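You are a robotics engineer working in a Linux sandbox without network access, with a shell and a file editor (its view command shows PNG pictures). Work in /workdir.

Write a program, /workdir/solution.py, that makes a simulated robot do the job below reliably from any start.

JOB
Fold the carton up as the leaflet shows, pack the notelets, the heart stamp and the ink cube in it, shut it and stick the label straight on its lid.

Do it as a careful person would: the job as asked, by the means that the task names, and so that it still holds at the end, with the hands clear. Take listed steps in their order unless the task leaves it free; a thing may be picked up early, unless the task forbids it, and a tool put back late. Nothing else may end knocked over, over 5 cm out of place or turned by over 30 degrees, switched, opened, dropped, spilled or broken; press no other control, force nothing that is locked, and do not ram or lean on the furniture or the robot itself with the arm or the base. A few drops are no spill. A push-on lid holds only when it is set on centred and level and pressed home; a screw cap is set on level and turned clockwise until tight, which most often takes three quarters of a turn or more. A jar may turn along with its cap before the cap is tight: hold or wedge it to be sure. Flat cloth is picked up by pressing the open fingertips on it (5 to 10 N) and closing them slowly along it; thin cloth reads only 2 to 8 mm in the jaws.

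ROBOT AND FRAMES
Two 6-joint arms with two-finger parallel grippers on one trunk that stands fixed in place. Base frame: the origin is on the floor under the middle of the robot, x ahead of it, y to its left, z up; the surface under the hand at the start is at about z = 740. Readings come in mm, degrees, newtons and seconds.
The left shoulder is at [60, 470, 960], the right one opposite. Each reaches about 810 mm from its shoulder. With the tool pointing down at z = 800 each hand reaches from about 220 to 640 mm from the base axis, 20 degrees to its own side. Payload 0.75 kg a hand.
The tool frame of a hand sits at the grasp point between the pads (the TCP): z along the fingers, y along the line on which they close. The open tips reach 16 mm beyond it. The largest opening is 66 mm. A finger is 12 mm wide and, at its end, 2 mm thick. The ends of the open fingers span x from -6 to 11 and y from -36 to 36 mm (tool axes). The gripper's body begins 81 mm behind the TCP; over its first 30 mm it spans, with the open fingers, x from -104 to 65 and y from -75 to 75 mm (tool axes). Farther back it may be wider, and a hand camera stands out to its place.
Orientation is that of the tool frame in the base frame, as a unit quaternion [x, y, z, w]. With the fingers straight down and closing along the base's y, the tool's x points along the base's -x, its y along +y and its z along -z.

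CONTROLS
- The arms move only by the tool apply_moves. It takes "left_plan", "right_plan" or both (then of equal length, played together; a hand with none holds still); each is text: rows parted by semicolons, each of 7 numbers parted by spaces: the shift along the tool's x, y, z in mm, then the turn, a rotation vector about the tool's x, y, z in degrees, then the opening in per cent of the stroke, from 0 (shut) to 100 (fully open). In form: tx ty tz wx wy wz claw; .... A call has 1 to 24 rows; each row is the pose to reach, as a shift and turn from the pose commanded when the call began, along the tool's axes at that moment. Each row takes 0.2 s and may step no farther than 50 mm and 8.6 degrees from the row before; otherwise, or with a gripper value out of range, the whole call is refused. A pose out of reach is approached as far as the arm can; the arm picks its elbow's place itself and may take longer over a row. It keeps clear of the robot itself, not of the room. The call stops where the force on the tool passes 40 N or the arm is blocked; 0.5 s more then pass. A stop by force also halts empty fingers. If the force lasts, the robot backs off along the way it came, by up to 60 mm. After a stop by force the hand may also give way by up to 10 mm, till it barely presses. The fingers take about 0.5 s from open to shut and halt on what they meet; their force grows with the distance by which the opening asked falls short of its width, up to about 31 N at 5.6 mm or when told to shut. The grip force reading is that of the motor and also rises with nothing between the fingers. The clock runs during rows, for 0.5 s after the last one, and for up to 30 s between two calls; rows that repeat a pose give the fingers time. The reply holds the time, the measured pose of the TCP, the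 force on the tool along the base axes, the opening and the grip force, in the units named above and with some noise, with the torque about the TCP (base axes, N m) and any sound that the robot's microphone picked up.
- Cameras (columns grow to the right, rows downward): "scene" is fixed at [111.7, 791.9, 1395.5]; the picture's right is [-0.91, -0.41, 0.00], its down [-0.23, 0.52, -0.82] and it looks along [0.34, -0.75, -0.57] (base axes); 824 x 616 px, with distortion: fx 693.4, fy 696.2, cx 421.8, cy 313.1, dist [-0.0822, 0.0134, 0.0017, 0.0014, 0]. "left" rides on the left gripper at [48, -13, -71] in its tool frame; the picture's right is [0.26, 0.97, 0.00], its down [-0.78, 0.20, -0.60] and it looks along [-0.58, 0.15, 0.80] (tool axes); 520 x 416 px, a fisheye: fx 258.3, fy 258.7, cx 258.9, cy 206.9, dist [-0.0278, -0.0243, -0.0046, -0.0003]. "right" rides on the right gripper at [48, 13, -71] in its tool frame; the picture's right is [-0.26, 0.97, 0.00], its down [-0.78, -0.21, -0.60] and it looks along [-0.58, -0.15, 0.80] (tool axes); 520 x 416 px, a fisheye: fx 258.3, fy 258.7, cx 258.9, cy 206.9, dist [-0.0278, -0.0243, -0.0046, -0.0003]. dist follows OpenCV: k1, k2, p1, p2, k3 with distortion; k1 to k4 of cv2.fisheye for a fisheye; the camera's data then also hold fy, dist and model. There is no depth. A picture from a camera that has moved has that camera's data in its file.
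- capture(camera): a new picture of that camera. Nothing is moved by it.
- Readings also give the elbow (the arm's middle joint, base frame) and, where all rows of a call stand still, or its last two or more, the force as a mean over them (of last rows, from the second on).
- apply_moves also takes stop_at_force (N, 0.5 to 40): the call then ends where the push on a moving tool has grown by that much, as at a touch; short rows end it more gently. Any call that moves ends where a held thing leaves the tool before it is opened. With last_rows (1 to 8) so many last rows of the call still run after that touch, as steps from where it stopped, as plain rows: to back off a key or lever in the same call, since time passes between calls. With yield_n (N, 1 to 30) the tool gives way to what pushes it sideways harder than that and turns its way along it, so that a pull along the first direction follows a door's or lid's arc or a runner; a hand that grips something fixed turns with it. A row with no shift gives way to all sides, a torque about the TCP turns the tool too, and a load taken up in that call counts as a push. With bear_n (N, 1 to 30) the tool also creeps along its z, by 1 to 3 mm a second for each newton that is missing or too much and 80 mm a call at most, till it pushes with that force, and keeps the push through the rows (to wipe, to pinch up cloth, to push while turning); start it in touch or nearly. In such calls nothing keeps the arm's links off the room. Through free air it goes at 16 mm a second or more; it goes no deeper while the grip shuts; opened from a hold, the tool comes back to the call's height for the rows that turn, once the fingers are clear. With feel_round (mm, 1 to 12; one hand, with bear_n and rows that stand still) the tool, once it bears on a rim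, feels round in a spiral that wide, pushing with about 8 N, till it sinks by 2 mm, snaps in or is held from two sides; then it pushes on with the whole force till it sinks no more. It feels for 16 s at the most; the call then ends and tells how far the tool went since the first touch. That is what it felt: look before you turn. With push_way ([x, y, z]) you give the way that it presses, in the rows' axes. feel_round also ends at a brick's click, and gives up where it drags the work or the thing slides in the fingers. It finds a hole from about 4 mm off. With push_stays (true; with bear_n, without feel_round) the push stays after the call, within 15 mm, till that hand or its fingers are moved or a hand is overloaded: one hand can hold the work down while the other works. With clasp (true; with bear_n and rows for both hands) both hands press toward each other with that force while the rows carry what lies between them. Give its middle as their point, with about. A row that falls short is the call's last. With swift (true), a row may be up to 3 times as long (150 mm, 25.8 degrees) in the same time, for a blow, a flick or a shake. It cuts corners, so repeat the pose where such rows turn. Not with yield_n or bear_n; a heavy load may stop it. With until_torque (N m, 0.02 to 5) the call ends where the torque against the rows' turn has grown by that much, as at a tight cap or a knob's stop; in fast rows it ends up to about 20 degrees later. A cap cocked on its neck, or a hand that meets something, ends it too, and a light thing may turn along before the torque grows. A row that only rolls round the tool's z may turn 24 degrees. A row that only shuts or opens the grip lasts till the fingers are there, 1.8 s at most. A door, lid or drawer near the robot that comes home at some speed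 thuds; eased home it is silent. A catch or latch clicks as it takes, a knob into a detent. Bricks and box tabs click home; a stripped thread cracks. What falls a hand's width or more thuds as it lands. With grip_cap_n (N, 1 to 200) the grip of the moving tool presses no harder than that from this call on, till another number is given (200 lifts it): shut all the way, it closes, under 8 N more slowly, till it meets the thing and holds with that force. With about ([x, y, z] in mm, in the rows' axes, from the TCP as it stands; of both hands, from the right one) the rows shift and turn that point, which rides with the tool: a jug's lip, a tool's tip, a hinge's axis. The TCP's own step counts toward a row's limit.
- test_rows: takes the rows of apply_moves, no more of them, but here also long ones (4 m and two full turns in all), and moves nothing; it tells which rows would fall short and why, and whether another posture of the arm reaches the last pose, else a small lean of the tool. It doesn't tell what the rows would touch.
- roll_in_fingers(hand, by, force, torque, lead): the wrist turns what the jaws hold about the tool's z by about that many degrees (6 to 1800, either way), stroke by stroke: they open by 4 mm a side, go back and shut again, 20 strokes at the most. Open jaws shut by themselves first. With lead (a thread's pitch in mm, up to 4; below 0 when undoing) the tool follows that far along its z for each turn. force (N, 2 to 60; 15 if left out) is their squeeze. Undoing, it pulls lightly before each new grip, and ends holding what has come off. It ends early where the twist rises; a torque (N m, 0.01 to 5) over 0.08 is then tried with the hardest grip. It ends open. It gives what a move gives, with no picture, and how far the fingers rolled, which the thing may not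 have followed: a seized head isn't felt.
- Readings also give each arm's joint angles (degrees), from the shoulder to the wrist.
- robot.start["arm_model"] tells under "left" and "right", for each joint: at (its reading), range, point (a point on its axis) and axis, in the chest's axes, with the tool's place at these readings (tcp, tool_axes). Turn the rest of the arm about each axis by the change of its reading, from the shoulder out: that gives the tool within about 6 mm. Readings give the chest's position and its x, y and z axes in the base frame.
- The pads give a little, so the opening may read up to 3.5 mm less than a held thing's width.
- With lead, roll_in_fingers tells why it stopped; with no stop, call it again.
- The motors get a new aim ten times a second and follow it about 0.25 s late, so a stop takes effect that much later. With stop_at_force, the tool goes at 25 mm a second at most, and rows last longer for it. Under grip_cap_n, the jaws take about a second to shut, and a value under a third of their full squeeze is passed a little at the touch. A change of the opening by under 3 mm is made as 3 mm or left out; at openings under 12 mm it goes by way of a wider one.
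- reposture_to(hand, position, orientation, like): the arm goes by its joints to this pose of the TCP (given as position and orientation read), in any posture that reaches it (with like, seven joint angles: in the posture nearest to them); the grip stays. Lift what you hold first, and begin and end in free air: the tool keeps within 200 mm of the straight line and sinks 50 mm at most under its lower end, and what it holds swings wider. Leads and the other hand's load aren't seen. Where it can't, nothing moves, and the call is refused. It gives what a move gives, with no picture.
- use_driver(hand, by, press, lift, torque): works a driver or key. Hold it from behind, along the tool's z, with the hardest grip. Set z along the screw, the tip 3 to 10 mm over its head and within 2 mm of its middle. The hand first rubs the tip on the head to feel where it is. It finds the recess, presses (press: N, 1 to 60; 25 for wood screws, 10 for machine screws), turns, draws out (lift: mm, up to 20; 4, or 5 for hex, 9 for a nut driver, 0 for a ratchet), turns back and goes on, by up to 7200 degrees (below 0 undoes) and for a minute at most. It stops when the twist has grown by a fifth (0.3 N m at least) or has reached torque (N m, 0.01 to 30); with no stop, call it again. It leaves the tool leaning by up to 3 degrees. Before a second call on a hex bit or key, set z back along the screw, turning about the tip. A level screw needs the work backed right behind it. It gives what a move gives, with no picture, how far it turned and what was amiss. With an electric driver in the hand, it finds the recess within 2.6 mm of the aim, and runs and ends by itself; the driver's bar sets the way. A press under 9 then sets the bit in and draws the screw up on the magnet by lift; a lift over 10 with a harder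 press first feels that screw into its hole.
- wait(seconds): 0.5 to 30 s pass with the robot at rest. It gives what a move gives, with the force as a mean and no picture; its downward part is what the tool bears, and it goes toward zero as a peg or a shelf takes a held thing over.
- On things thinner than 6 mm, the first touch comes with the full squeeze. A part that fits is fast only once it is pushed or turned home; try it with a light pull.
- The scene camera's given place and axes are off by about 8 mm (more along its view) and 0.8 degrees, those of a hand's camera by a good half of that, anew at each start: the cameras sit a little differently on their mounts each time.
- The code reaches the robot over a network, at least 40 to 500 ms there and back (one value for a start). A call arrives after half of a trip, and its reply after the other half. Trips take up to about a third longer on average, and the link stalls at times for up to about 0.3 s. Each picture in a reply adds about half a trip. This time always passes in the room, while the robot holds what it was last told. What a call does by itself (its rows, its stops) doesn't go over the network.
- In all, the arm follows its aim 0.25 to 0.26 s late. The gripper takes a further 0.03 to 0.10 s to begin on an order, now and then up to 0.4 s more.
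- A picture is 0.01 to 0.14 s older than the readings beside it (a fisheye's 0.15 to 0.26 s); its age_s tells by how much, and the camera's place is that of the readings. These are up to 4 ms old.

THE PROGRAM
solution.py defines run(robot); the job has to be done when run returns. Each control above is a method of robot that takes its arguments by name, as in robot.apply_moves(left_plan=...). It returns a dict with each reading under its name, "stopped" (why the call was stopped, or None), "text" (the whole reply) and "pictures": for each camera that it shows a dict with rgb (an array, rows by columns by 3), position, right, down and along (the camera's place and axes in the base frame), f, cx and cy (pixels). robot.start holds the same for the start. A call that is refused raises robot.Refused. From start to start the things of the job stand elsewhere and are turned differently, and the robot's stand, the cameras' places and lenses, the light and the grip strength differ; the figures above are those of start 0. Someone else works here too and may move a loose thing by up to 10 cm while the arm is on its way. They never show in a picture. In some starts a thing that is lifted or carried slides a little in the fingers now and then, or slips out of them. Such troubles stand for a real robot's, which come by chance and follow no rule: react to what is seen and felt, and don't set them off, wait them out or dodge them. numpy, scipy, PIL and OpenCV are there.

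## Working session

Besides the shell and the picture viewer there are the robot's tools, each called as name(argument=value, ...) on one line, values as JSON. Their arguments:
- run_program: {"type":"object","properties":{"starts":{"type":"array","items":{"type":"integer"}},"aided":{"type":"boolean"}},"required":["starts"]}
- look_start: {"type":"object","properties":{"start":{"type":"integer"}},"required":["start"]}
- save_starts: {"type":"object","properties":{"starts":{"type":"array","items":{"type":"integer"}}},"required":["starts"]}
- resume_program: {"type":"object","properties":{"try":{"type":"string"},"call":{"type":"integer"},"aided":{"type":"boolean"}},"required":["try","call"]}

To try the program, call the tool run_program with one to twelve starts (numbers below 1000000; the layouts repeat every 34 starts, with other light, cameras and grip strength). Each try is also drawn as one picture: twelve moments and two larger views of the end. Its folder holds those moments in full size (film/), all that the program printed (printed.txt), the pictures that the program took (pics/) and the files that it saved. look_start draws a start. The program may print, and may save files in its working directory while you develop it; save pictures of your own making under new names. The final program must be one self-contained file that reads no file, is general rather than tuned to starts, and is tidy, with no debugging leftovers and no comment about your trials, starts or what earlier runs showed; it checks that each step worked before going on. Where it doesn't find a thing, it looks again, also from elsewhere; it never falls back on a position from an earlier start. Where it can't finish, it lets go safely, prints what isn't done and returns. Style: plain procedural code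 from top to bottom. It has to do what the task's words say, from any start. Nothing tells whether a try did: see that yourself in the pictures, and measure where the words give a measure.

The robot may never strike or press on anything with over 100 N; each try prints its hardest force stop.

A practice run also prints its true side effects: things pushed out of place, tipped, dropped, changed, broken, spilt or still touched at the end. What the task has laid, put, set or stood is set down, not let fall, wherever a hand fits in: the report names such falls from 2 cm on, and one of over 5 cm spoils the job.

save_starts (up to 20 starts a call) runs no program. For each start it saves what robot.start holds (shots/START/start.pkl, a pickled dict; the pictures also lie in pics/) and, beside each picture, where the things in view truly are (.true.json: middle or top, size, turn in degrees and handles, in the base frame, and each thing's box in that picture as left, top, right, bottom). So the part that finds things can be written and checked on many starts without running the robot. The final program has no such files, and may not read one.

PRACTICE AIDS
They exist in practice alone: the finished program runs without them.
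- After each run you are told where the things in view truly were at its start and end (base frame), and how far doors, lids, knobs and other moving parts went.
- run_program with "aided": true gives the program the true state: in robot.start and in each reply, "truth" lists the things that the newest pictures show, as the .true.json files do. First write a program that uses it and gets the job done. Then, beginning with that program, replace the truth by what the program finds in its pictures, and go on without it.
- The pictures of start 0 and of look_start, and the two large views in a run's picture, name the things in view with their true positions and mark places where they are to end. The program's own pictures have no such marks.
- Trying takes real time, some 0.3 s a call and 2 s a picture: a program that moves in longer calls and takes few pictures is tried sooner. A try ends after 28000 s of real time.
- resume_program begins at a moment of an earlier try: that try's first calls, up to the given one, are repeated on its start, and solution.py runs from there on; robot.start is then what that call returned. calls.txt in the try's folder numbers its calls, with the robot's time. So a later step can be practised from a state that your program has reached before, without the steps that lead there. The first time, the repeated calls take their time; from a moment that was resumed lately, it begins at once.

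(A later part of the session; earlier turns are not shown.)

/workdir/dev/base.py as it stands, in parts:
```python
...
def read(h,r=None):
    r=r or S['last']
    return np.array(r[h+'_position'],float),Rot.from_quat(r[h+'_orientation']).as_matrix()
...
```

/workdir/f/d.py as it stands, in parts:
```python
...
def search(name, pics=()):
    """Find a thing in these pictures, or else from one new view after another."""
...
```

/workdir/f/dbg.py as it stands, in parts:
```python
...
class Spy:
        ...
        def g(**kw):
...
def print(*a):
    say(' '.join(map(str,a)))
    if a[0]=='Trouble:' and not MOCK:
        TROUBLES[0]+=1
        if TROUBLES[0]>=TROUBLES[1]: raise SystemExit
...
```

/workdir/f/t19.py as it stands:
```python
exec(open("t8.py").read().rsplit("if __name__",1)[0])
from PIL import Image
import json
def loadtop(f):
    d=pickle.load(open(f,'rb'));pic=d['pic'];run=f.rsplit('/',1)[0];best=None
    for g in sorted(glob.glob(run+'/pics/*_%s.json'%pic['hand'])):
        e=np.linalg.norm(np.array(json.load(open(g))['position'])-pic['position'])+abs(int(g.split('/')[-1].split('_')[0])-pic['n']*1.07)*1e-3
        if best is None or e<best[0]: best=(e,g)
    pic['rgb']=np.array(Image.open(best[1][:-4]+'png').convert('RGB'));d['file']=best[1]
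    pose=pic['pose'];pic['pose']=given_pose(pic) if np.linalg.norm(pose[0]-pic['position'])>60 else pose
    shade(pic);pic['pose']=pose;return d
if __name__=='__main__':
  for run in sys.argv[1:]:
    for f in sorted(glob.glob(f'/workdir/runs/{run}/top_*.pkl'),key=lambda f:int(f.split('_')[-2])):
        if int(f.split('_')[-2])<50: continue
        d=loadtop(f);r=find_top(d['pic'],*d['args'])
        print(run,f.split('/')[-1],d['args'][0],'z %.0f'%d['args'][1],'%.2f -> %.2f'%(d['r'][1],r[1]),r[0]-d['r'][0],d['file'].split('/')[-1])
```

```bash
cd /workdir; ls -d runs/081* 2>/dev/null | head -20 || ls; cat f/lg; cat f/dbg.py | head -120
```

```text
runs/081_start173
runs/081_start174
runs/081_start175
runs/081_start177
runs/081_start178
runs/081_start179
runs/081_start184
runs/081_start185
runs/081_start188
runs/081_start189
runs/081_start190
runs/081_start192
#!/bin/bash
# lg RUN FROM TO : compact log
awk -v a=$2 -v b=$3 '{n=$1; gsub(/[^0-9]/,"",n)} $1 ~ /^[0-9]+$/ {cur=$1+0} cur>=a && cur<=b' /workdir/runs/$1/log.txt | sed "s/[][']//g" | sed -E 's/ (rt|ri|ro|rfe|rbe|lfe|lbe|lt|lo|fr|ba|lw|rw)=(8[3-9]|9[0-5])//g; s/  +/ /g' | grep -v "look, look\|NOTE [0-9]* stopped in" | cut -c1-220


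# ---------------------------------------------------------------- development aids
import pickle, os, sys, time
np.set_printoptions(precision=1, suppress=True, linewidth=220)
HIGH = 100; MOCK = False; RESUME = None; STOP = 99; TRUE = {}; LOG = []; QUIET = False
def short(n): return ''.join(w[0] for w in n.split()) if ' ' in n else n[:2]
def long_name(n): return n[7:].replace(' wall top',' top').replace(' lid wing',' wing').replace(' wall','').replace(' flap','')
def true_place(truth):
    T={t['name']:t for t in truth or []}
    K={'carton':(0,0),'carton front wall':(0,-46),'carton back wall':(0,46),'carton left outer wall':(-75.7,0),'carton right outer wall':(75.7,0)}
    N=[n for n in T if n in K]
    if 'carton' not in T and len(N)<2: return None
    if 'carton' in T and len(N)<3: return np.r_[T['carton']['centre'][:2],T['carton']['yaw']]
    A=np.array([K[n] for n in N],float);B=np.array([T[n].get('pivot',T[n]['centre'])[:2] for n in N])
    a=(A-A.mean(0))@[1,1j];b=(B-B.mean(0))@[1,1j];yaw=np.angle((b*a.conj()).sum())
    if 'carton' in T: yaw=np.radians(T['carton']['yaw']+np.clip((np.degrees(yaw)-T['carton']['yaw']+180)%360-180,-.5,.5))
    c=B.mean(0)@[1,1j]-np.exp(1j*yaw)*(A.mean(0)@[1,1j])
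    return np.array([c.real,c.imag,np.degrees(yaw)])
class Spy:
    def __init__(s,robot): s.r=robot;s.start=robot.start;s.Refused=robot.Refused;s.n=0;s.truth=robot.start.get('truth');s.t=0
    def __getattr__(s,name):
        f=getattr(s.r,name)
        def g(**kw):
            r=f(**kw);s.n+=1;s.truth=r.get('truth');s.t=r.get('time',s.t)
            TRUE.update({t['name']:t for t in s.truth or []})
            if not MOCK and 'left_position' in r and S.get('offset'):
                old=S['reply'];S['reply']=r;o,M=frame(S['place'])
                say('   %d %s %s'%(s.n,[fr.f_code.co_name for fr in frames()][::-1][-3:],' '.join('%s%s e%s w%.1f g%.0f f%s'%(h[0],local(h),M.T@(now(h)[0]+now(h)[1]@TIP-aim(h)[0]-aim(h)[1]@TIP),opening(h),r[h+'_grip_force'],np.array(r[h+'_ft_force']).round()) for h in HANDS if local(h)[2]<HIGH))+' '+' '.join('%s=%.0f'%(short(long_name(t['name'])),t['now']) for t in s.truth or [] if 'now' in t and t['name'].startswith('carton') and abs(t['now'])>3),False);S['reply']=old
            for k in r:
                if not k.startswith(('left_','right_','chest','left joints','right joints')) and k not in('text','time','truth','pictures','taken','stops so far') and r[k]: say('   NOTE %d %s %s'%(s.n,k,str(r[k])[:150]),k!='heard' or r[k]!='click')
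            return r
        return g
def frames():
    f=sys._getframe(2)
    while f:
        if f.f_code.co_name not in('g','send','follow','wrapped','<module>','insist','run','_run','<lambda>') and f.f_globals is globals(): yield f
        f=f.f_back
_print=print
def say(text,loud=True):
    if loud and (MOCK or text.startswith(('Trouble','end','Not done','The '))): _print(text[:110])
    if loud and not MOCK:
        with open('loud.txt','a') as f: f.write(text+'\n')
    if not MOCK:
        with open('log.txt','a') as f: f.write(text+'\n')
TROUBLES=[0,3]
def print(*a):
    say(' '.join(map(str,a)))
    if a[0]=='Trouble:' and not MOCK:
        TROUBLES[0]+=1
        if TROUBLES[0]>=TROUBLES[1]: raise SystemExit
_track,_observe,_insist,_run,_spot_thing,_calibrate,_best_place,_drag,_look,_label_in_hand,_slid,_find_top=track,observe,insist,run,spot_thing,calibrate,best_place,drag,look,label_in_hand,slid,find_top
LAST={}
def track(pics,place,angles,unsure):
    fit=_track(pics,place,angles,unsure);LAST['q']=fit[2]
    pickle.dump(dict(pic={k:v for k,v in pics[0].items() if k not in('rgb','balanced','pink','light','card','hidden','small','fingers')},place=place,angles=angles,unsure=unsure,fit=fit,truth=S['robot'].truth),open('trk_%d.pkl'%S['robot'].n,'wb'))
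    return fit
def look(h):
    pic=_look(h);pic['n']=S['robot'].n;return pic
def observe(h,*a):
    if MOCK:
        view=a[0] if a else parked
        if len(a)>1 and a[1] and not visit(h,a[1](h)): print('Trouble: no second view')
        if view: visit(h,view(h))
        look(h);return 0
    try: return _observe(h,*a)
    finally:
        t=S['robot'].truth or [];p=true_place(t);T={long_name(x['name']):x['now'] for x in t if 'now' in x and x['name'].startswith('carton')}
        bad={k for k in T if k in S['angles'] and abs(T[k]-S['angles'][k])>7}
        e=None if p is None else S['place']-p
        say(' [%d] %s q%.2f %s e%s %s'%(S['robot'].n,h[0],LAST.get('q',0),S['place'].round().astype(int),e,' '.join('%s %.0f/%.0f'%(short(k),S['angles'][k],T.get(k,np.nan)) for k in NAMES if k in S['unsure'] or k in bad)),not QUIET or LAST.get('q',0)<.7 or bool(bad&set(S['unsure'])))
def spot_thing(pic,name,*a):
    ok=_spot_thing(pic,name,*a)
    if ok and name in TRUE: say('   spot %s %.2f e%s'%(name,LAST['like'],(S['things'][name][0]-TRUE[name]['centre'])),bool(a))
    elif not ok: say('   no %s %.2f [%d]'%(name,LAST['like'],pic['n']),bool(a))
    return ok
def find_top(pic,name,z,low,high):
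    if MOCK: return np.r_[(np.array(low)+high)/2,z,S['place'][2]],.9
    r=_find_top(pic,name,z,low,high);LAST['like']=r[1];say('   top %s %s %.2f [%d] true %s'%(name,r[0],r[1],pic['n'],{k:TRUE[name].get(k) for k in('centre','yaw','tilt')} if name in TRUE else ''),False)
    pickle.dump(dict(pic={k:v for k,v in pic.items() if k not in('rgb','balanced','pink','light','card','hidden','small','fingers')},args=(name,z,low,high),r=r),open('top_%d_%s.pkl'%(pic['n'],name[:3]),'wb'));return r
def calibrate(groups):
    r=_calibrate(groups);p=true_place(list(TRUE.values()))
    print('   cal',[len(g[1]) for g in groups],'misfit %.1f'%r[1],r[0],'e',None if p is None else r[0]-p);return r
def best_place(*a):
    r=_best_place(*a);LAST.setdefault('costs',[]).append(r[0]);return r
def drag(goal,way):
    print('   drag',S['place'].round(),'->',goal.round(),' '.join(h[0]+':'+f.__name__[3:] for h,f in way.items()),'cost %.0f'%min(LAST['costs']));LAST['costs']=[];_drag(goal,way)
def label_in_hand(h,style):
    r=_label_in_hand(h,style) if not MOCK else (style,0,57);print('   in hand',style,r,'%.2f'%LAST.get('like',0));return r
def slid(h,name,style):
    r=_slid(h,name,style);print('   slid',style,r,'%.2f'%LAST.get('like',0));return r
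COUNT=[0]
def insist(step,*a):
    k=COUNT[0];COUNT[0]+=1;R=S['robot']
    if RESUME and k<RESUME[1]: return
    if k>=STOP: raise SystemExit
    if not MOCK: pickle.dump(dict({key:v for key,v in S.items() if key not in('robot','reply','holds')},n=R.n,holds={h:f.__name__ for h,f in S['holds'].items()},reply={key:v for key,v in S['reply'].items() if key!='pictures'}),open('mark_%d.pkl'%k,'wb'))
    t0=time.process_time();LAST['costs']=[];n0=R.n;TROUBLES[0]=0
    if not MOCK: print('#%d'%k,step.__name__,*a,'call',R.n,'t %.0f'%R.t)
    _insist(step,*a)
    if MOCK: print('#%d'%k,step.__name__,*a,'t %.0f'%R.t,'cpu %.0f'%(time.process_time()-t0),'cost %.0f'%min(LAST['costs'][-2:] or [0]),list(S['holds']))
_begin=begin
def begin(robot):
    _begin(robot) if not RESUME else S.update(robot=robot)
    if RESUME:
        st=pickle.load(open('/workdir/runs/%s/mark_%d.pkl'%RESUME,'rb'));robot.n=st.pop('n');S.update(st);S.setdefault('tint',{})
        if 'hold' in st: S['holds']=dict([st['hold']] if st['hold'] else [])
        S['holds']={h:globals()[f] for h,f in S['holds'].items()}
def run(robot):
    global RESUME,STOP
    if not MOCK and robot.start.get('time',0)<1: RESUME=None;STOP=99
    elif not MOCK and os.path.exists('/workdir/f/exp.py'): exec(open('/workdir/f/exp.py').read(),globals())
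    if MOCK: exec(open('/workdir/f/fake.py').read(),globals())
    try: _run(Spy(robot))
    except SystemExit: pass
    if not MOCK: print('end call',S['robot'].n,'t %.0f'%S['robot'].t)
_width_for=width_for
def width_for(h,t):
    r=_width_for(h,t);say('   width for %d: %.1f now %.1f'%(t,r,opening(h)),False);return r
```

```bash
cd /workdir; grep -n "NOTE\|Trouble" runs/081_start192/log.txt | grep -v "heard click" | head -12; echo; grep -n "NOTE\|Trouble" runs/081_start188/log.txt | grep -v "heard click\|stopped in" | head -12; echo; grep -n "NOTE\|Trouble" runs/081_start189/log.txt runs/081_start190/log.txt | grep -v "heard click\|left the tool" | head; echo; grep -h "pinch" runs/081_start1*/log.txt | grep -o "f\[[^]]*\]" | wc -l
```

```text
513:   NOTE 494 stopped stopped (left hand): the force on the tool passed its limit at 40 N (the readings are from after the stop); the commanded pose is now the measured one
514:   NOTE 494 stopped (left hand) the force on the tool passed its limit at 40 N (the readings are from after the stop); the commanded pose is now the measured one
607:Trouble: the left hand does not reach [476. -24. 780.] [49. 70. 27.  1. 70. 35.]
692:   NOTE 667 stopped stopped in row 4 (left hand): the force on the tool passed its limit at 40 N (the readings are from after the stop); the commanded pose is now the mea
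693:   NOTE 667 stopped in row 4 (left hand) the force on the tool passed its limit at 40 N (the readings are from after the stop); the commanded pose is now the measured one
694:Trouble: stopped in row 4 (left hand): the force on the tool passed its limit at 40 N (the readings are from after the stop); the commanded pose is now the measured one
789:   NOTE 760 stopped stopped in row 4 (left hand): the held thing left the tool; the commanded pose is now the measured one
790:   NOTE 760 stopped in row 4 (left hand) the held thing left the tool; the commanded pose is now the measured one
868:Trouble: the left inner wall does not click home
1000:   NOTE 967 stopped stopped in row 4 (left hand): the held thing left the tool; the commanded pose is now the measured one
1001:   NOTE 967 stopped in row 4 (left hand) the held thing left the tool; the commanded pose is now the measured one
1015:   NOTE 980 stopped stopped in row 3 (left hand): the held thing left the tool; the commanded pose is now the measured one

367:   NOTE 350 right hand out of reach, approached as far as the arm can row 15 (row 15: the arm would meet the other arm; short by 4.0 mm and 2.0 degrees)
368:Trouble: a pose was out of reach
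374:   NOTE 355 left hand out of reach, approached as far as the arm can row 4 (row 4: the arm would meet the other arm; short by 18.0 mm and 0.0 degrees)
375:Trouble: a pose was out of reach
378:   NOTE 357 left hand out of reach, approached as far as the arm can row 1 (row 1: the arm would meet the other arm; short by 5.0 mm and 0.0 degrees)
379:Trouble: a pose was out of reach
383:   NOTE 360 left hand out of reach, approached as far as the arm can row 1 (row 1: the arm would meet the other arm; short by 10.0 mm and 0.0 degrees)
384:Trouble: a pose was out of reach
388:   NOTE 363 left hand out of reach, approached as far as the arm can row 1 (row 1: the arm would meet the other arm; short by 14.0 mm and 0.0 degrees)
389:Trouble: a pose was out of reach
394:   NOTE 366 left hand out of reach, approached as far as the arm can row 1 (row 1: the arm would meet the other arm; short by 14.0 mm and 0.0 degrees)

runs/081_start189/log.txt:187:   NOTE 183 stopped stopped in row 8 (left hand): the force on the tool passed its limit at 40 N (the readings are from after the stop); the commanded pose is now the mea
runs/081_start189/log.txt:188:   NOTE 183 stopped in row 8 (left hand) the force on the tool passed its limit at 40 N (the readings are from after the stop); the commanded pose is now the measured one
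runs/081_start189/log.txt:189:Trouble: stopped in row 8 (left hand): the force on the tool passed its limit at 40 N (the readings are from after the stop); the commanded pose is now the measured one
runs/081_start190/log.txt:61:   NOTE 61 stopped stopped in row 2 (right hand): the force on the tool passed its limit at 40 N (the readings are from after the stop); the commanded pose is now the me
runs/081_start190/log.txt:62:   NOTE 61 stopped in row 2 (right hand) the force on the tool passed its limit at 40 N (the readings are from after the stop); the commanded pose is now the measured one
runs/081_start190/log.txt:63:Trouble: stopped in row 2 (right hand): the force on the tool passed its limit at 40 N (the readings are from after the stop); the commanded pose is now the measured one

912
```

```bash
cd /workdir; cat > /tmp/forces.py <<'E'
import re,glob,sys,collections,numpy as np
D=collections.defaultdict(list)
for f in sorted(glob.glob('/workdir/runs/0[78][189]_start*/log.txt')):
    if '/071' in f: continue
    step=None;per={}
    for l in open(f):
        if l.startswith('#'): step=l.split()[1]
        m=re.match(r"\s+(\d+) \[(.*?)\] (.*)",l)
        if not m: continue
        fn=[x.strip(" '") for x in m[2].split(',')]
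        for hm in re.finditer(r"([lr])\[([^\]]*)\] e\[([^\]]*)\] w([\d.]+) g(-?\d+) f\[([^\]]*)\]",m[3]):
            F=np.linalg.norm([float(x) for x in hm[6].split()])
            key=(step,'/'.join(fn[-2:]))
            per[key]=max(per.get(key,0),F)
    for k,v in per.items(): D[k].append(v)
for k,v in sorted(D.items(),key=lambda kv:-np.percentile(kv[1],90))[:28]:
    print(k,len(v),'med %.0f p90 %.0f max %.0f'%(np.median(v),np.percentile(v,90),max(v)), 'n>35:',sum(np.array(v)>35))
E
python3 /tmp/forces.py
```

```text
('raise_side', 'lift_edge/pinch') 36 med 34 p90 36 max 39 n>35: 13
('raise_side', 'pinch/wait') 36 med 33 p90 36 max 37 n>35: 8
('raise_wall', 'lift_edge/pinch') 36 med 33 p90 35 max 36 n>35: 4
('raise_wall', 'pinch/wait') 36 med 31 p90 33 max 36 n>35: 1
('set_back_wall', 'set_back_wall') 36 med 25 p90 31 max 32 n>35: 0
('set_front_wall', 'set_front_wall') 36 med 22 p90 27 max 29 n>35: 0
('roll_side', 'roll_side/latch') 35 med 22 p90 26 max 40 n>35: 1
('raise_wall', 'drag/drag') 36 med 23 p90 26 max 35 n>35: 0
('set_front_wall', 'drag/drag') 12 med 23 p90 26 max 34 n>35: 0
('set_back_wall', 'drag/drag') 28 med 21 p90 24 max 25 n>35: 0
('raise_wall', 'release/press') 36 med 20 p90 24 max 26 n>35: 0
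('set_front_wall', 'release/press') 14 med 21 p90 24 max 24 n>35: 0
('raise_wall', 'drag/release') 36 med 19 p90 23 max 26 n>35: 0
('roll_side', 'latch/press') 35 med 21 p90 23 max 25 n>35: 0
('roll_side', 'back_off/press') 4 med 20 p90 23 max 24 n>35: 0
('roll_side', 'back_off') 4 med 21 p90 23 max 23 n>35: 0
('roll_side', 'latch/restate') 33 med 20 p90 23 max 24 n>35: 0
('roll_side', 'back_off/go') 4 med 20 p90 22 max 23 n>35: 0
('set_front_wall', 'drag/release') 12 med 21 p90 22 max 23 n>35: 0
('roll_side', 'roll_side') 35 med 20 p90 22 max 31 n>35: 0
('raise_wall', 'pinch/go') 36 med 20 p90 22 max 25 n>35: 0
('set_front_wall', 'touch/press') 14 med 19 p90 22 max 22 n>35: 0
('roll_side', 'roll_side/go') 35 med 20 p90 22 max 38 n>35: 1
('raise_side', 'visit/travel') 36 med 20 p90 22 max 22 n>35: 0
('raise_side', 'pinch/go') 36 med 20 p90 22 max 23 n>35: 0
('roll_side', 'visit/travel') 35 med 20 p90 22 max 23 n>35: 0
('set_back_wall', 'drag/release') 28 med 18 p90 22 max 25 n>35: 0
('set_back_wall', 'release/press') 29 med 19 p90 21 max 24 n>35: 0
```

```bash
cd /workdir; f/lg 081_start192 484 500; echo; f/lg 081_start189 174 186; echo; f/lg 081_start190 55 64
```

```text
 484 prepare, touch, press r18.5 -8.2 3.3 e 2.9 -2.5 -2.8 w0.0 g26 f 3. 3. 13. 
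 485 observe, visit, travel l-149.5 -29.1 131.1 e0.4 0.8 1. w66.0 g0 f-4. 8. 1. r18.5 -8.3 3.3 e 2.9 -2.6 -2.8 w0.0 g26 f 1. 2. 13. 
 487 l q0.93 307 -89 -80 eNone lo 2/nan li -2/nan
 488 lift_edge, pinch, travel l-153.4 5.9 71.7 e-0.5 -0.2 0.7 w66.0 g0 f-4. 7. 1. r16.8 -7.2 3.2 e 3. -2.6 -2.9 w0.0 g26 f 1. 2. 13. 
 489 lift_edge, pinch, go l-152.2 6.2 8.5 e0.8 0.2 0.6 w66.0 g0 f 1. -1. 3. r16.8 -7.2 3.2 e 3. -2.6 -2.9 w0.0 g26 f 2. 2. 14. 
 490 lift_edge, pinch, go l-156.5 4. -0.6 e-3.5 -2. -1.5 w65.5 g0 f-3. 5. 15. r16.8 -7.1 3.2 e 3. -2.5 -2.9 w0.0 g26 f 3. 2. 12. 
 491 lift_edge, pinch, press l-156.6 4. -0.6 e-0.1 0. 0. w66.0 g0 f 3. -4. 15. r16.8 -7.2 3.2 e 3. -2.6 -2.9 w0.0 g26 f 2. 2. 12. 
 492 raise_side, lift_edge, pinch l-154.7 3.1 -0.4 e 1.9 -0.9 0.2 w49.7 g8 f 3. -7. 14. r16.7 -7.3 3.2 e 2.9 -2.7 -2.9 w0.0 g26 f 2. 2. 12. 
 493 raise_side, lift_edge, pinch l-151.5 3.1 11.8 e-1. -0. 0.9 w48.7 g9 f-10. 20. 32. r17. -7.2 3.1 e 3.2 -2.6 -3. w0.0 g25 f 1. 3. 13. 
 494 lift_edge, pinch, wait l-152.6 3. 12.2 e-2. -0.2 1.3 w47.8 g6 f 2. -5. 3. r16.9 -7.2 3.3 e 3.1 -2.7 -2.8 w0.0 g26 f-1. -1. 4. 
 NOTE 494 stopped stopped (left hand): the force on the tool passed its limit at 40 N (the readings are from after the stop); the commanded pose is now the measured one
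 NOTE 494 stopped (left hand) the force on the tool passed its limit at 40 N (the readings are from after the stop); the commanded pose is now the measured one
 495 raise_side, lift_edge, pinch l-153.3 3.7 16.5 e-2.8 0.6 5.6 w42.0 g0 f-0. 0. -5. r16.8 -7.3 3.4 e 3. -2.7 -2.7 w0.0 g26 f 0. -1. 2. 
 496 lift_edge, pinch, go l-152.3 5. 104.7 e 2.4 1.9 25.1 w66.0 g0 f 6. -11. -2. r16.6 -7.2 3.6 e 2.9 -2.7 -2.5 w0.0 g26 f 0. -0. 2. 
 498 l q0.91 306 -89 -80 eNone lo 2/nan li 9/nan
 499 raise_side, travel l-168.7 2.4 89.6 e 3.4 2.3 26.8 w40.1 g0 f 4. -9. -1. r16.9 -7.1 3.6 e 2.9 -2.6 -2.5 w0.0 g26 f 0. -1. 2. 
 500 raise_side, travel, restate l-168.9 2.7 75.4 e 3.1 2.6 12.5 w40.1 g0 f 1. -1. 2. r16.9 -7.1 3.7 e 2.9 -2.6 -2.4 w0.0 g26 f0. 1. 1. 

 174 raise_wall, lift_edge, pinch l-143.1 -0.4 2.9 e-3.4 -2.4 -3. w66.0 g0 f 4. -5. 11. r 80.3 -70. 15.7 e-0.6 0.4 0. w54.2 g10 f -8. -13. 29. 
 175 lift_edge, pinch, wait l-143.6 -0.4 2.9 e-3.9 -2.4 -3. w66.0 g0 f 4. -3. 12. r 80.2 -69.8 15.7 e-0.8 0.6 0. w54.2 g9 f -7. -12. 27. 
 176 raise_wall, lift_edge, pinch l-143.7 -0.6 3. e-4.1 -2.6 -2.9 w66.0 g0 f 3. -3. 14. r 82.1 -69.8 13.6 e 1.1 0.6 -2.1 w41.8 g0 f-3. -7. 2. 
 177 lift_edge, pinch, go l-143.8 -0.6 3. e-4.2 -2.6 -2.9 w66.0 g0 f 3. -2. 16. r 85.9 -69.4 82.4 e-0.6 1. 1.9 w65.8 g0 f 4. 8. -3. 
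 179 r q0.93 332 -39 -79 eNone fr 3/nan rfe 24/nan
 180 raise_wall, travel l-143.5 0.5 3. e-4.2 -2.6 -2.9 w66.0 g1 f 2. -2. 14. r107.9 -70.4 74.8 e-0.7 1.5 3.3 w39.8 g0 f 4. 4. -4. 
 181 raise_wall, go l-143.5 0.5 3. e-4.2 -2.6 -2.9 w66.0 g0 f 2. -3. 14. r104.8 -69. 18.2 e-0.8 3. 2.3 w39.8 g0 f-4. -4. 4. 
 182 raise_wall, go l-143.5 0.5 3. e-4.2 -2.6 -2.9 w66.0 g0 f 3. -2. 15. r 67.9 -68.2 30.7 e-0.9 2.8 2.8 w39.8 g0 f-0. -1. -6. 
 183 raise_wall, close_under l-143.2 0.2 3.3 e-3.9 -2.9 -2.6 w65.8 g0 f-2. 1. 4. r 82. -70.8 19. e-2.7 0.2 2.2 w1.0 g22 f-1. -1. 2. 
 NOTE 183 stopped stopped in row 8 (left hand): the force on the tool passed its limit at 40 N (the readings are from after the stop); the commanded pose is now the mea
Trouble: stopped in row 8 (left hand): the force on the tool passed its limit at 40 N (the readings are from after the stop); the commanded pose is now the measured one
 184 back_off, press l-143.1 0.2 3.3 e 0.1 -0. 0. w65.8 g0 f-1. 2. 3. r 81.9 -70.8 19. e-0. 0. 0. w1.0 g22 f-0. -1. 1. 
 185 back_off l-143.1 0.2 3.4 e 0.1 -0. 0.1 w65.8 g0 f-0. 1. 2. r 81.8 -70.5 19.2 e-0.2 0.3 0.2 w21.1 g0 f1. 2. 1. 
 186 back_off, go l-142.8 0.2 3.6 e0.5 0. 0.3 w66.0 g0 f-1. 1. 2. r101.6 -78. 62.1 e-0.3 -0.9 0.1 w21.1 g0 f 3. 4. -6. 

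 55 drag, touch, press l-111.5 1.3 3.3 e-0.7 -0.9 -0.6 w0.0 g17 f 1. -4. 12. 
 56 drag, touch, travel l-111.5 1.3 3.3 e-0.7 -0.9 -0.6 w0.0 g17 f 2. -3. 13. r114.6 8. 78.2 e-2.1 2.5 1.5 w0.0 g17 f-4. -3. 3. 
 57 drag, touch, go l-111.5 1.3 3.3 e-0.7 -0.9 -0.6 w0.0 g17 f 2. -4. 12. r112.7 0.7 13.5 e0.7 0.7 3. w0.0 g16 f2. 0. 3. 
 58 drag, touch, go l-111.6 1.3 3.3 e-0.8 -1. -0.6 w0.0 g17 f 2. -3. 13. r112.2 0.8 4.9 e0.2 0.8 2.4 w0.0 g17 f-1. -1. 4. 
 59 drag, touch, press l-111.6 1.3 3.3 e-0.8 -1. -0.6 w0.0 g16 f 1. -2. 12. r111.7 2.6 4.6 e-0.4 1.8 -0.3 w0.0 g17 f0. 0. 1. 
 60 arrange, drag, drag l-92.7 -16.5 2.5 e-13.9 7. -0.7 w0.0 g16 f 2. 12. 20. r118. 87.7 0.1 e 7.1 -6.8 -4.5 w0.0 g16 f-26. -2. 23. 
 61 drag, release, press l-117.8 11.1 4.3 e 2.1 -3.5 1.8 w0.0 g16 f 4. -7. 1. r116.7 -1.1 0.9 e 4.9 -3.7 -3.8 w0.0 g0 f 3. 1. -0. 
 NOTE 61 stopped stopped in row 2 (right hand): the force on the tool passed its limit at 40 N (the readings are from after the stop); the commanded pose is now the me
Trouble: stopped in row 2 (right hand): the force on the tool passed its limit at 40 N (the readings are from after the stop); the commanded pose is now the measured one
 62 back_off, press l-117.9 11. 4. e-0.2 -0.1 -0.3 w0.0 g16 f 3. -5. 0. r115.9 -1.6 0.9 e-0.8 -0.5 0. w0.0 g0 f3. 0. 0. 
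 63 back_off l-119.3 12.2 4.1 e-1.4 1.2 0.1 w20.0 g0 f-4. 10. 2. r116. -2. 0.8 e-0.7 -0.8 -0.1 w0.0 g0 f2. 0. 0. 
 64 back_off, go l-128.3 5.3 45.6 e-3.4 -1. -7.4 w20.0 g0 f 6. -14. -5. r115.9 -2.1 0.8 e-0.7 -0.9 -0.1 w0.0 g1 f 3. -0. 2. 
```

```bash
cd /workdir; cat > /tmp/pin.py <<'E'
import re,glob,sys,collections,numpy as np
rows=[]
for f in sorted(glob.glob('/workdir/runs/0[78][189]_start*/log.txt')):
    if '/071' in f: continue
    step=None;cur=None
    for l in open(f):
        if l.startswith('#'): step=' '.join(l.split()[1:3])
        m=re.match(r"\s+(\d+) \[(.*?)\] (.*)",l)
        if not m: continue
        fn=[x.strip(" '") for x in m[2].split(',')]
        if 'pinch' in fn:
            hs={hm[1]:(np.array([float(x) for x in hm[2].split()]),float(hm[4]),np.array([float(x) for x in hm[6].split()])) for hm in re.finditer(r"([lr])\[([^\]]*)\] e\[([^\]]*)\] w([\d.]+) g(-?\d+) f\[([^\]]*)\]",m[3])}
            if cur is None: cur=dict(run=f.split('/')[-2],step=step,L=[],n=m[1])
            cur['L'].append((fn[-1],hs))
        elif cur: rows.append(cur);cur=None
out=collections.defaultdict(list)
for r in rows:
    i=[k for k,(fn,_) in enumerate(r['L']) if fn=='press']
    if not i: continue
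    i=i[0];L=r['L']
    h=[h for h in L[i][1] if abs(L[i][1][h][1]-66)<1.5 and h in L[i+1][1] and abs(L[i+1][1][h][1]-66)>1.5]
    if not h: h=[min(L[i][1],key=lambda h:L[i+1][1][h][1])]
    h=h[0]
    caught=any(fn=='wait' for fn,_ in L)
    F=[np.linalg.norm(x[h][2]) if h in x else 0 for _,x in L[i:i+4]]
    out[r['step'].split()[0]].append((caught,F+[0]*(4-len(F)),L[i+2][1][h][2] if h in L[i+2][1] else 0))
for k,v in out.items():
    c=np.array([x[0] for x in v]);F=np.array([x[1] for x in v])
    print(k,len(v),'caught',c.sum());print(' F caught',np.percentile(F[c],[10,50,90,100],axis=0).round());print(' F missed',np.percentile(F[~c],[10,50,90],axis=0).round() if (~c).any() else '')
    print(' vec',np.median([x[2] for x in v if x[0]],0))
E
python3 /tmp/pin.py
```

```text
raise_wall 85 caught 70
 F caught [[13. 13. 29. 24.]
 [16. 15. 32. 30.]
 [18. 17. 34. 33.]
 [21. 21. 36. 36.]]
 F missed [[10. 12. 21.  5.]
 [15. 14. 23.  8.]
 [17. 16. 26. 14.]]
 vec [-9.   0.5 28. ]
raise_side 72 caught 72
 F caught [[15. 14. 28. 26.]
 [16. 16. 33. 31.]
 [18. 17. 36. 35.]
 [20. 20. 39. 37.]]
 F missed 
 vec [-11.   -4.5  28. ]
```

```bash
cd /workdir; cat f/exp.py; ls runs | tail -30; cat f/t27.py; cat f/t28.py
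```

```text
def roll_side(h):
    prepare([h], lambda h: [roll_path(h)], on_base)
    S['unsure'] = {h + ' outer': (20, 95), h + ' inner': (-40, 100)}
    observe(h, front_view)
    path = roll_path(h)
    travel(h, path[0])
    go(h, path[1], step=15, rest=0)
    say('rows %d' % len(path[2:]))
    follow({h: path[2:]}, rest=0)
    S['robot'].capture(camera='scene');S['robot'].capture(camera=h);S['robot'].capture(camera=OTHER[h])
    raise SystemExit
078_start149
078_start152
078_start153
078_start157
078_start159
079_start160
079_start161
079_start162
079_start163
079_start164
079_start165
079_start166
079_start167
079_start168
079_start169
079_start170
079_start171
080_start168
081_start173
081_start174
081_start175
081_start177
081_start178
081_start179
081_start184
081_start185
081_start188
081_start189
081_start190
081_start192
exec(open("t19.py").read().rsplit("if __name__",1)[0])
import re
def loadtrk(f):
    d=pickle.load(open(f,'rb'));d['pic'].setdefault('n',int(f.split('_')[-1][:-4]));S['tint']={};pickle.dump(d,open('/tmp/x.pkl','wb'))
    pic=d['pic'];run=f.rsplit('/',1)[0];best=None
    for g in sorted(glob.glob(run+'/pics/*_%s.json'%pic['hand'])):
        e=np.linalg.norm(np.array(json.load(open(g))['position'])-pic['position'])+abs(int(g.split('/')[-1].split('_')[0])-pic['n']*1.07)*1e-3
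        if best is None or e<best[0]: best=(e,g)
    pic['rgb']=np.array(Image.open(best[1][:-4]+'png').convert('RGB'));d['file']=best[1];shade(pic);return d
if __name__=='__main__':
  for n,w in [(166,'right wing'),(171,'left wing'),(164,'right wing'),(165,'right wing')]:
    r=f'/workdir/runs/079_start{n}';L=open(r+'/log.txt').read();C={int(k):int(c) for k,c in re.findall(r'#(\d+) .* call (\d+)',L)};out=[]
    for f in sorted(glob.glob(r+'/trk_*.pkl'),key=lambda f:int(f.split('_')[-1][:-4])):
        k=int(f.split('_')[-1][:-4])
        if C[13+(w[0]=='l')]+20<k<C[19]+110:
            d=loadtrk(f);place,A,q=d['fit']
            for _ in range(4): place,A,q=fit_carton([d['pic']],place,A,np.ones(len(NAMES),bool),(6,4,3),[w])
            out.append('#%d:%d%s %.0f'%(max(s for s in C if C[s]<k),k,d['pic']['hand'][0],A[w]))
    print(n,w,'  '.join(out))
exec(open("t27.py").read().rsplit("if __name__",1)[0])
import sys
def show(r,lo,hi,loose):
    for f in sorted(glob.glob(r+'/trk_*.pkl'),key=lambda f:int(f.split('_')[-1][:-4])):
        k=int(f.split('_')[-1][:-4])
        if lo<=k<=hi:
            d=loadtrk(f);place,A,q=d['fit'];A0=dict(A);p0=place
            for _ in range(4): place,A,q=fit_carton([d['pic']],place,A,np.ones(len(NAMES),bool),(8,5,4,3),loose)
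            print(k,d['pic']['hand'][0],p0.round(1),place.round(1),'%.2f'%q,' '.join('%s %.0f>%.0f'%(''.join(w[0] for w in n.split()),A0[n],A[n]) for n in loose))
if __name__=='__main__':
    L=['front','back','left front ear','left back ear','left outer','left top','left inner']
    show('/workdir/runs/079_start168',190,540,L)
    print();show('/workdir/runs/079_start160',300,385,L)
```

```bash
cd /workdir; grep -n "^#1[123]" runs/081_start173/log.txt; awk '/^#11/,/^#12/' runs/081_start173/log.txt | sed "s/[][']//g" | cut -c1-200 | grep -v look
```

```text
458:#11 roll_side left call 443 t 783
478:#12 roll_side right call 461 t 810
530:#13 fold_flap right wing call 508 t 888
#11 roll_side left call 443 t 783
 445 l q0.91  393  -24 -101 eNone lo 45/nan li 5/nan
   446 roll_side, travel l-170.2   -1.5   90.2 e-0.6  0.  -1.3 w37.7 g0 f 9. -5. -3. r19.6 -9.9  1.1 e 5.6 -4.3 -5.2 w0.0 g26 f 3.  2. 17. 
   447 roll_side, go l-162.6    0.9   39.  e-1.1  0.9  0.3 w37.7 g0 f-6.  6.  7. r19.7 -9.8  1.  e 5.7 -4.3 -5.3 w0.0 g25 f 3.  3. 16. 
   448 roll_side l-67.2  -0.7  23.1 e 2.2 -0.7  0.4 w19.2 g1 f-6.  8.  3. r19.9 -9.9  1.  e 5.9 -4.4 -5.3 w0.0 g26 f 1.  2. 17. 
   449 roll_side, latch, go l-69.1  -0.9  21.7 e 0.4 -0.9  0.7 w14.8 g0 f-6.  8.  2. r20.  -9.8  1.1 e 6.  -4.3 -5.2 w0.0 g26 f 1.  2. 17. 
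   450 roll_side, latch l-70.9  -0.7  24.1 e-0.2 -0.7  1.1 w12.9 g0 f 5. -7. -4. r20.4 -9.7  1.2 e 6.4 -4.2 -5.1 w0.0 g25 f 2.  3. 17. 
   451 roll_side, latch l-71.7  -1.4  24.8 e 0.6 -1.4 -0.2 w8.9 g3 f 0. -2. -3. r20.3 -9.8  1.2 e 6.3 -4.2 -5.1 w0.0 g26 f 1.  1. 17. 
   452 roll_side, latch l-72.5  -1.   25.  e 1.1 -1.  -2.  w5.9 g4 f  7. -10.  -5. r20.5 -9.7  1.2 e 6.5 -4.2 -5.1 w0.0 g25 f 0.  1. 17. 
   453 roll_side, latch l-72.6  -1.4  25.  e-0.1 -0.4 -0.  w5.5 g17 f 2. -3. -1. r20.4 -9.9  1.2 e 6.4 -4.3 -5.1 w0.0 g25 f 1.  1. 19. 
   454 roll_side, latch l-72.3  -1.3  24.4 e 0.3 -0.3  2.4 w5.5 g16 f 3. -5. 18. r20.4 -9.7  1.1 e 6.4 -4.2 -5.2 w0.0 g26 f 2.  2. 16. 
   455 roll_side, latch l-72.6  -1.5  23.  e-0.  -0.4  3.9 w5.5 g17 f-4.  5. 22. r20.4 -9.7  1.1 e 6.4 -4.2 -5.2 w0.0 g26 f 2.  2. 16. 
   NOTE 455 heard click
   456 roll_side, latch, press l-72.6  -1.5  23.2 e-0.  -0.   0.2 w5.5 g17 f 7. -8. -0. r20.4 -9.8  1.1 e 6.4 -4.3 -5.2 w0.0 g26 f-0.  2. 18. 
   457 roll_side l-73.   -3.1  21.2 e-0.4 -1.6 -1.8 w39.6 g0 f 5. -8. -1. r20.5 -9.8  1.1 e 6.5 -4.3 -5.2 w0.0 g26 f 0.  0. 18. 
   458 roll_side, go l-75.3 -14.8  69.8 e-1.7 -3.7 -5.8 w39.6 g0 f 6. -6. -4. r20.5 -9.8  1.1 e 6.5 -4.3 -5.2 w0.0 g26 f 1.  1. 17. 
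   459 observe, visit, travel l-152.6  -29.5  130.4 e-2.7  0.3  0.2 w65.9 g0 f 9. -7. -2. r20.5 -9.8  1.1 e 6.5 -4.3 -5.2 w0.0 g26 f 2.  1. 18. 
 461 l q0.83  391  -24 -101 eNone lo 89/nan li 97/nan
#12 roll_side right call 461 t 810
```

```bash
cd /workdir; cat > /tmp/lat.py <<'E'
import re,glob,numpy as np
for f in sorted(glob.glob('/workdir/runs/0[78][5-91]_start*/log.txt')):
    if '/071' in f: continue
    out=[];h=None;prev=''
    for l in open(f):
        if l.startswith('#'):
            h=l.split()[2][0] if 'roll_side' in l else None
            if h: out.append(' |'+h+':')
        if not h: continue
        if 'heard click' in l: out.append('CLICK')
        if l.startswith('Trouble'): out.append('TROUBLE')
        if 'left the tool' in l and 'stopped stopped' in l: out.append('x')
        m=re.match(r"\s+(\d+) \[(.*?)\] (.*)",l)
        if not m: continue
        fn=[x.strip(" '") for x in m[2].split(',')]
        hm=re.search(h+r"\[([^\]]*)\] e\[([^\]]*)\] w([\d.]+) g(-?\d+) f\[([^\]]*)\]",m[3])
        if not hm: continue
        if fn[-2:]==['latch','press']: out.append('(w%s z%.0f)'%(hm[3],float(hm[1].split()[2])))
        if fn[-2:]==['roll_side','travel']: out.append('R')
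    s=' '.join(out)
    if s.count('(')!=2 or s.count('CLICK')!=2: print(f.split('/')[-2],s[:420])
E
python3 /tmp/lat.py; python3 - <<'E'
import re,glob
import numpy as np
W=[]
for f in sorted(glob.glob('/workdir/runs/0[78][189]_start*/log.txt')):
    L=open(f).read().split('\n');h=None
    for i,l in enumerate(L):
        if l.startswith('#'): h=l.split()[2][0] if 'roll_side' in l else None
        if h and 'heard click' in l:
            hm=re.search(h+r"\[([^\]]*)\] e\[([^\]]*)\] w([\d.]+) g(-?\d+) f\[([^\]]*)\]",L[i-1])
            if hm: W.append((float(hm[3]),float(hm[1].split()[2]),float(hm[5].split()[2])))
print(len(W),np.percentile(W,[0,5,50,95,100],axis=0))
E
```

```text
075_start65 
076_start73 
076_start90 
079_start168  |l: R x (w3.0 z14) (w3.0 z14) (w3.3 z14) R x (w5.7 z7) x (w5.7 z7) x (w5.7 z7) R x (w5.7 z9) x (w5.7 z9) (w5.7 z9) TROUBLE R x (w5.7 z7) (w5.7 z8) x (w5.7 z8) R x (w5.7 z9) x (w5.7 z7) x (w5.7 z7) R (w5.7 z8) x (w5.7 z10) x (w5.7 z7) TROUBLE TROUBLE R x (w5.7 z7) x (w5.7 z5) x (w5.7 z5) R x (w5.7 z6) x (w5.7 z5) x (w5.7 z7) R (w3.3 z49) (w2.7 z50) (w3.0 z37) TROUBLE TROUBLE
081_start179  |l: R (w5.8 z22) (w5.8 z20) CLICK  |r: R x CLICK (w5.8 z26)
081_start184  |l: R x CLICK (w5.8 z29) R (w5.8 z11) (w5.8 z14) (w5.8 z15) R (w5.8 z14) (w5.8 z12) (w5.8 z14) TROUBLE R (w5.8 z18) (w5.8 z16) (w5.8 z21) R (w5.8 z15) (w5.8 z15) (w5.8 z14) R (w5.8 z14) (w5.8 z16) (w5.8 z17) TROUBLE R (w5.8 z21) (w5.8 z20) (w5.8 z21) R (w5.8 z19) (w5.8 z20) (w5.8 z19) R (w5.8 z21) (w5.8 z23) (w5.8 z22) TROUBLE R (w5.8 z21) (w5.8 z23) (w5.8 z21) R (w5.8 z21) (w5.8 z23) (w5.8 z19) R (w5.8 z22) (w5.8 z
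081_start188 
081_start192  |l: R (w4.3 z-2) (w4.3 z-2) (w5.0 z-2) R TROUBLE R (w2.2 z1) (w4.3 z0) (w2.9 z0) R TROUBLE R (w3.1 z17) (w3.1 z22) (w3.6 z13) R x (w5.5 z24) (w5.5 z7) (w5.5 z10) R (w2.6 z52) (w4.6 z51) (w4.6 z52) TROUBLE R (w3.1 z53) (w2.6 z52) (w3.6 z52) R (w5.5 z12) (w5.5 z14) (w5.5 z12) R x (w5.5 z11) x (w5.5 z11) (w5.5 z12) TROUBLE R (w3.8 z52) (w2.2 z48) (w3.6 z48) R x x CLICK (w5.8 z11)  |r: R (w2.6 z29) (w2.6 z30) (w2.6 z29)
67 [[ 5.5  11.7   0.  ]
 [ 5.7  21.01 17.  ]
 [ 5.8  27.1  19.  ]
 [ 6.1  29.67 24.  ]
 [ 6.3  32.   25.  ]]
```

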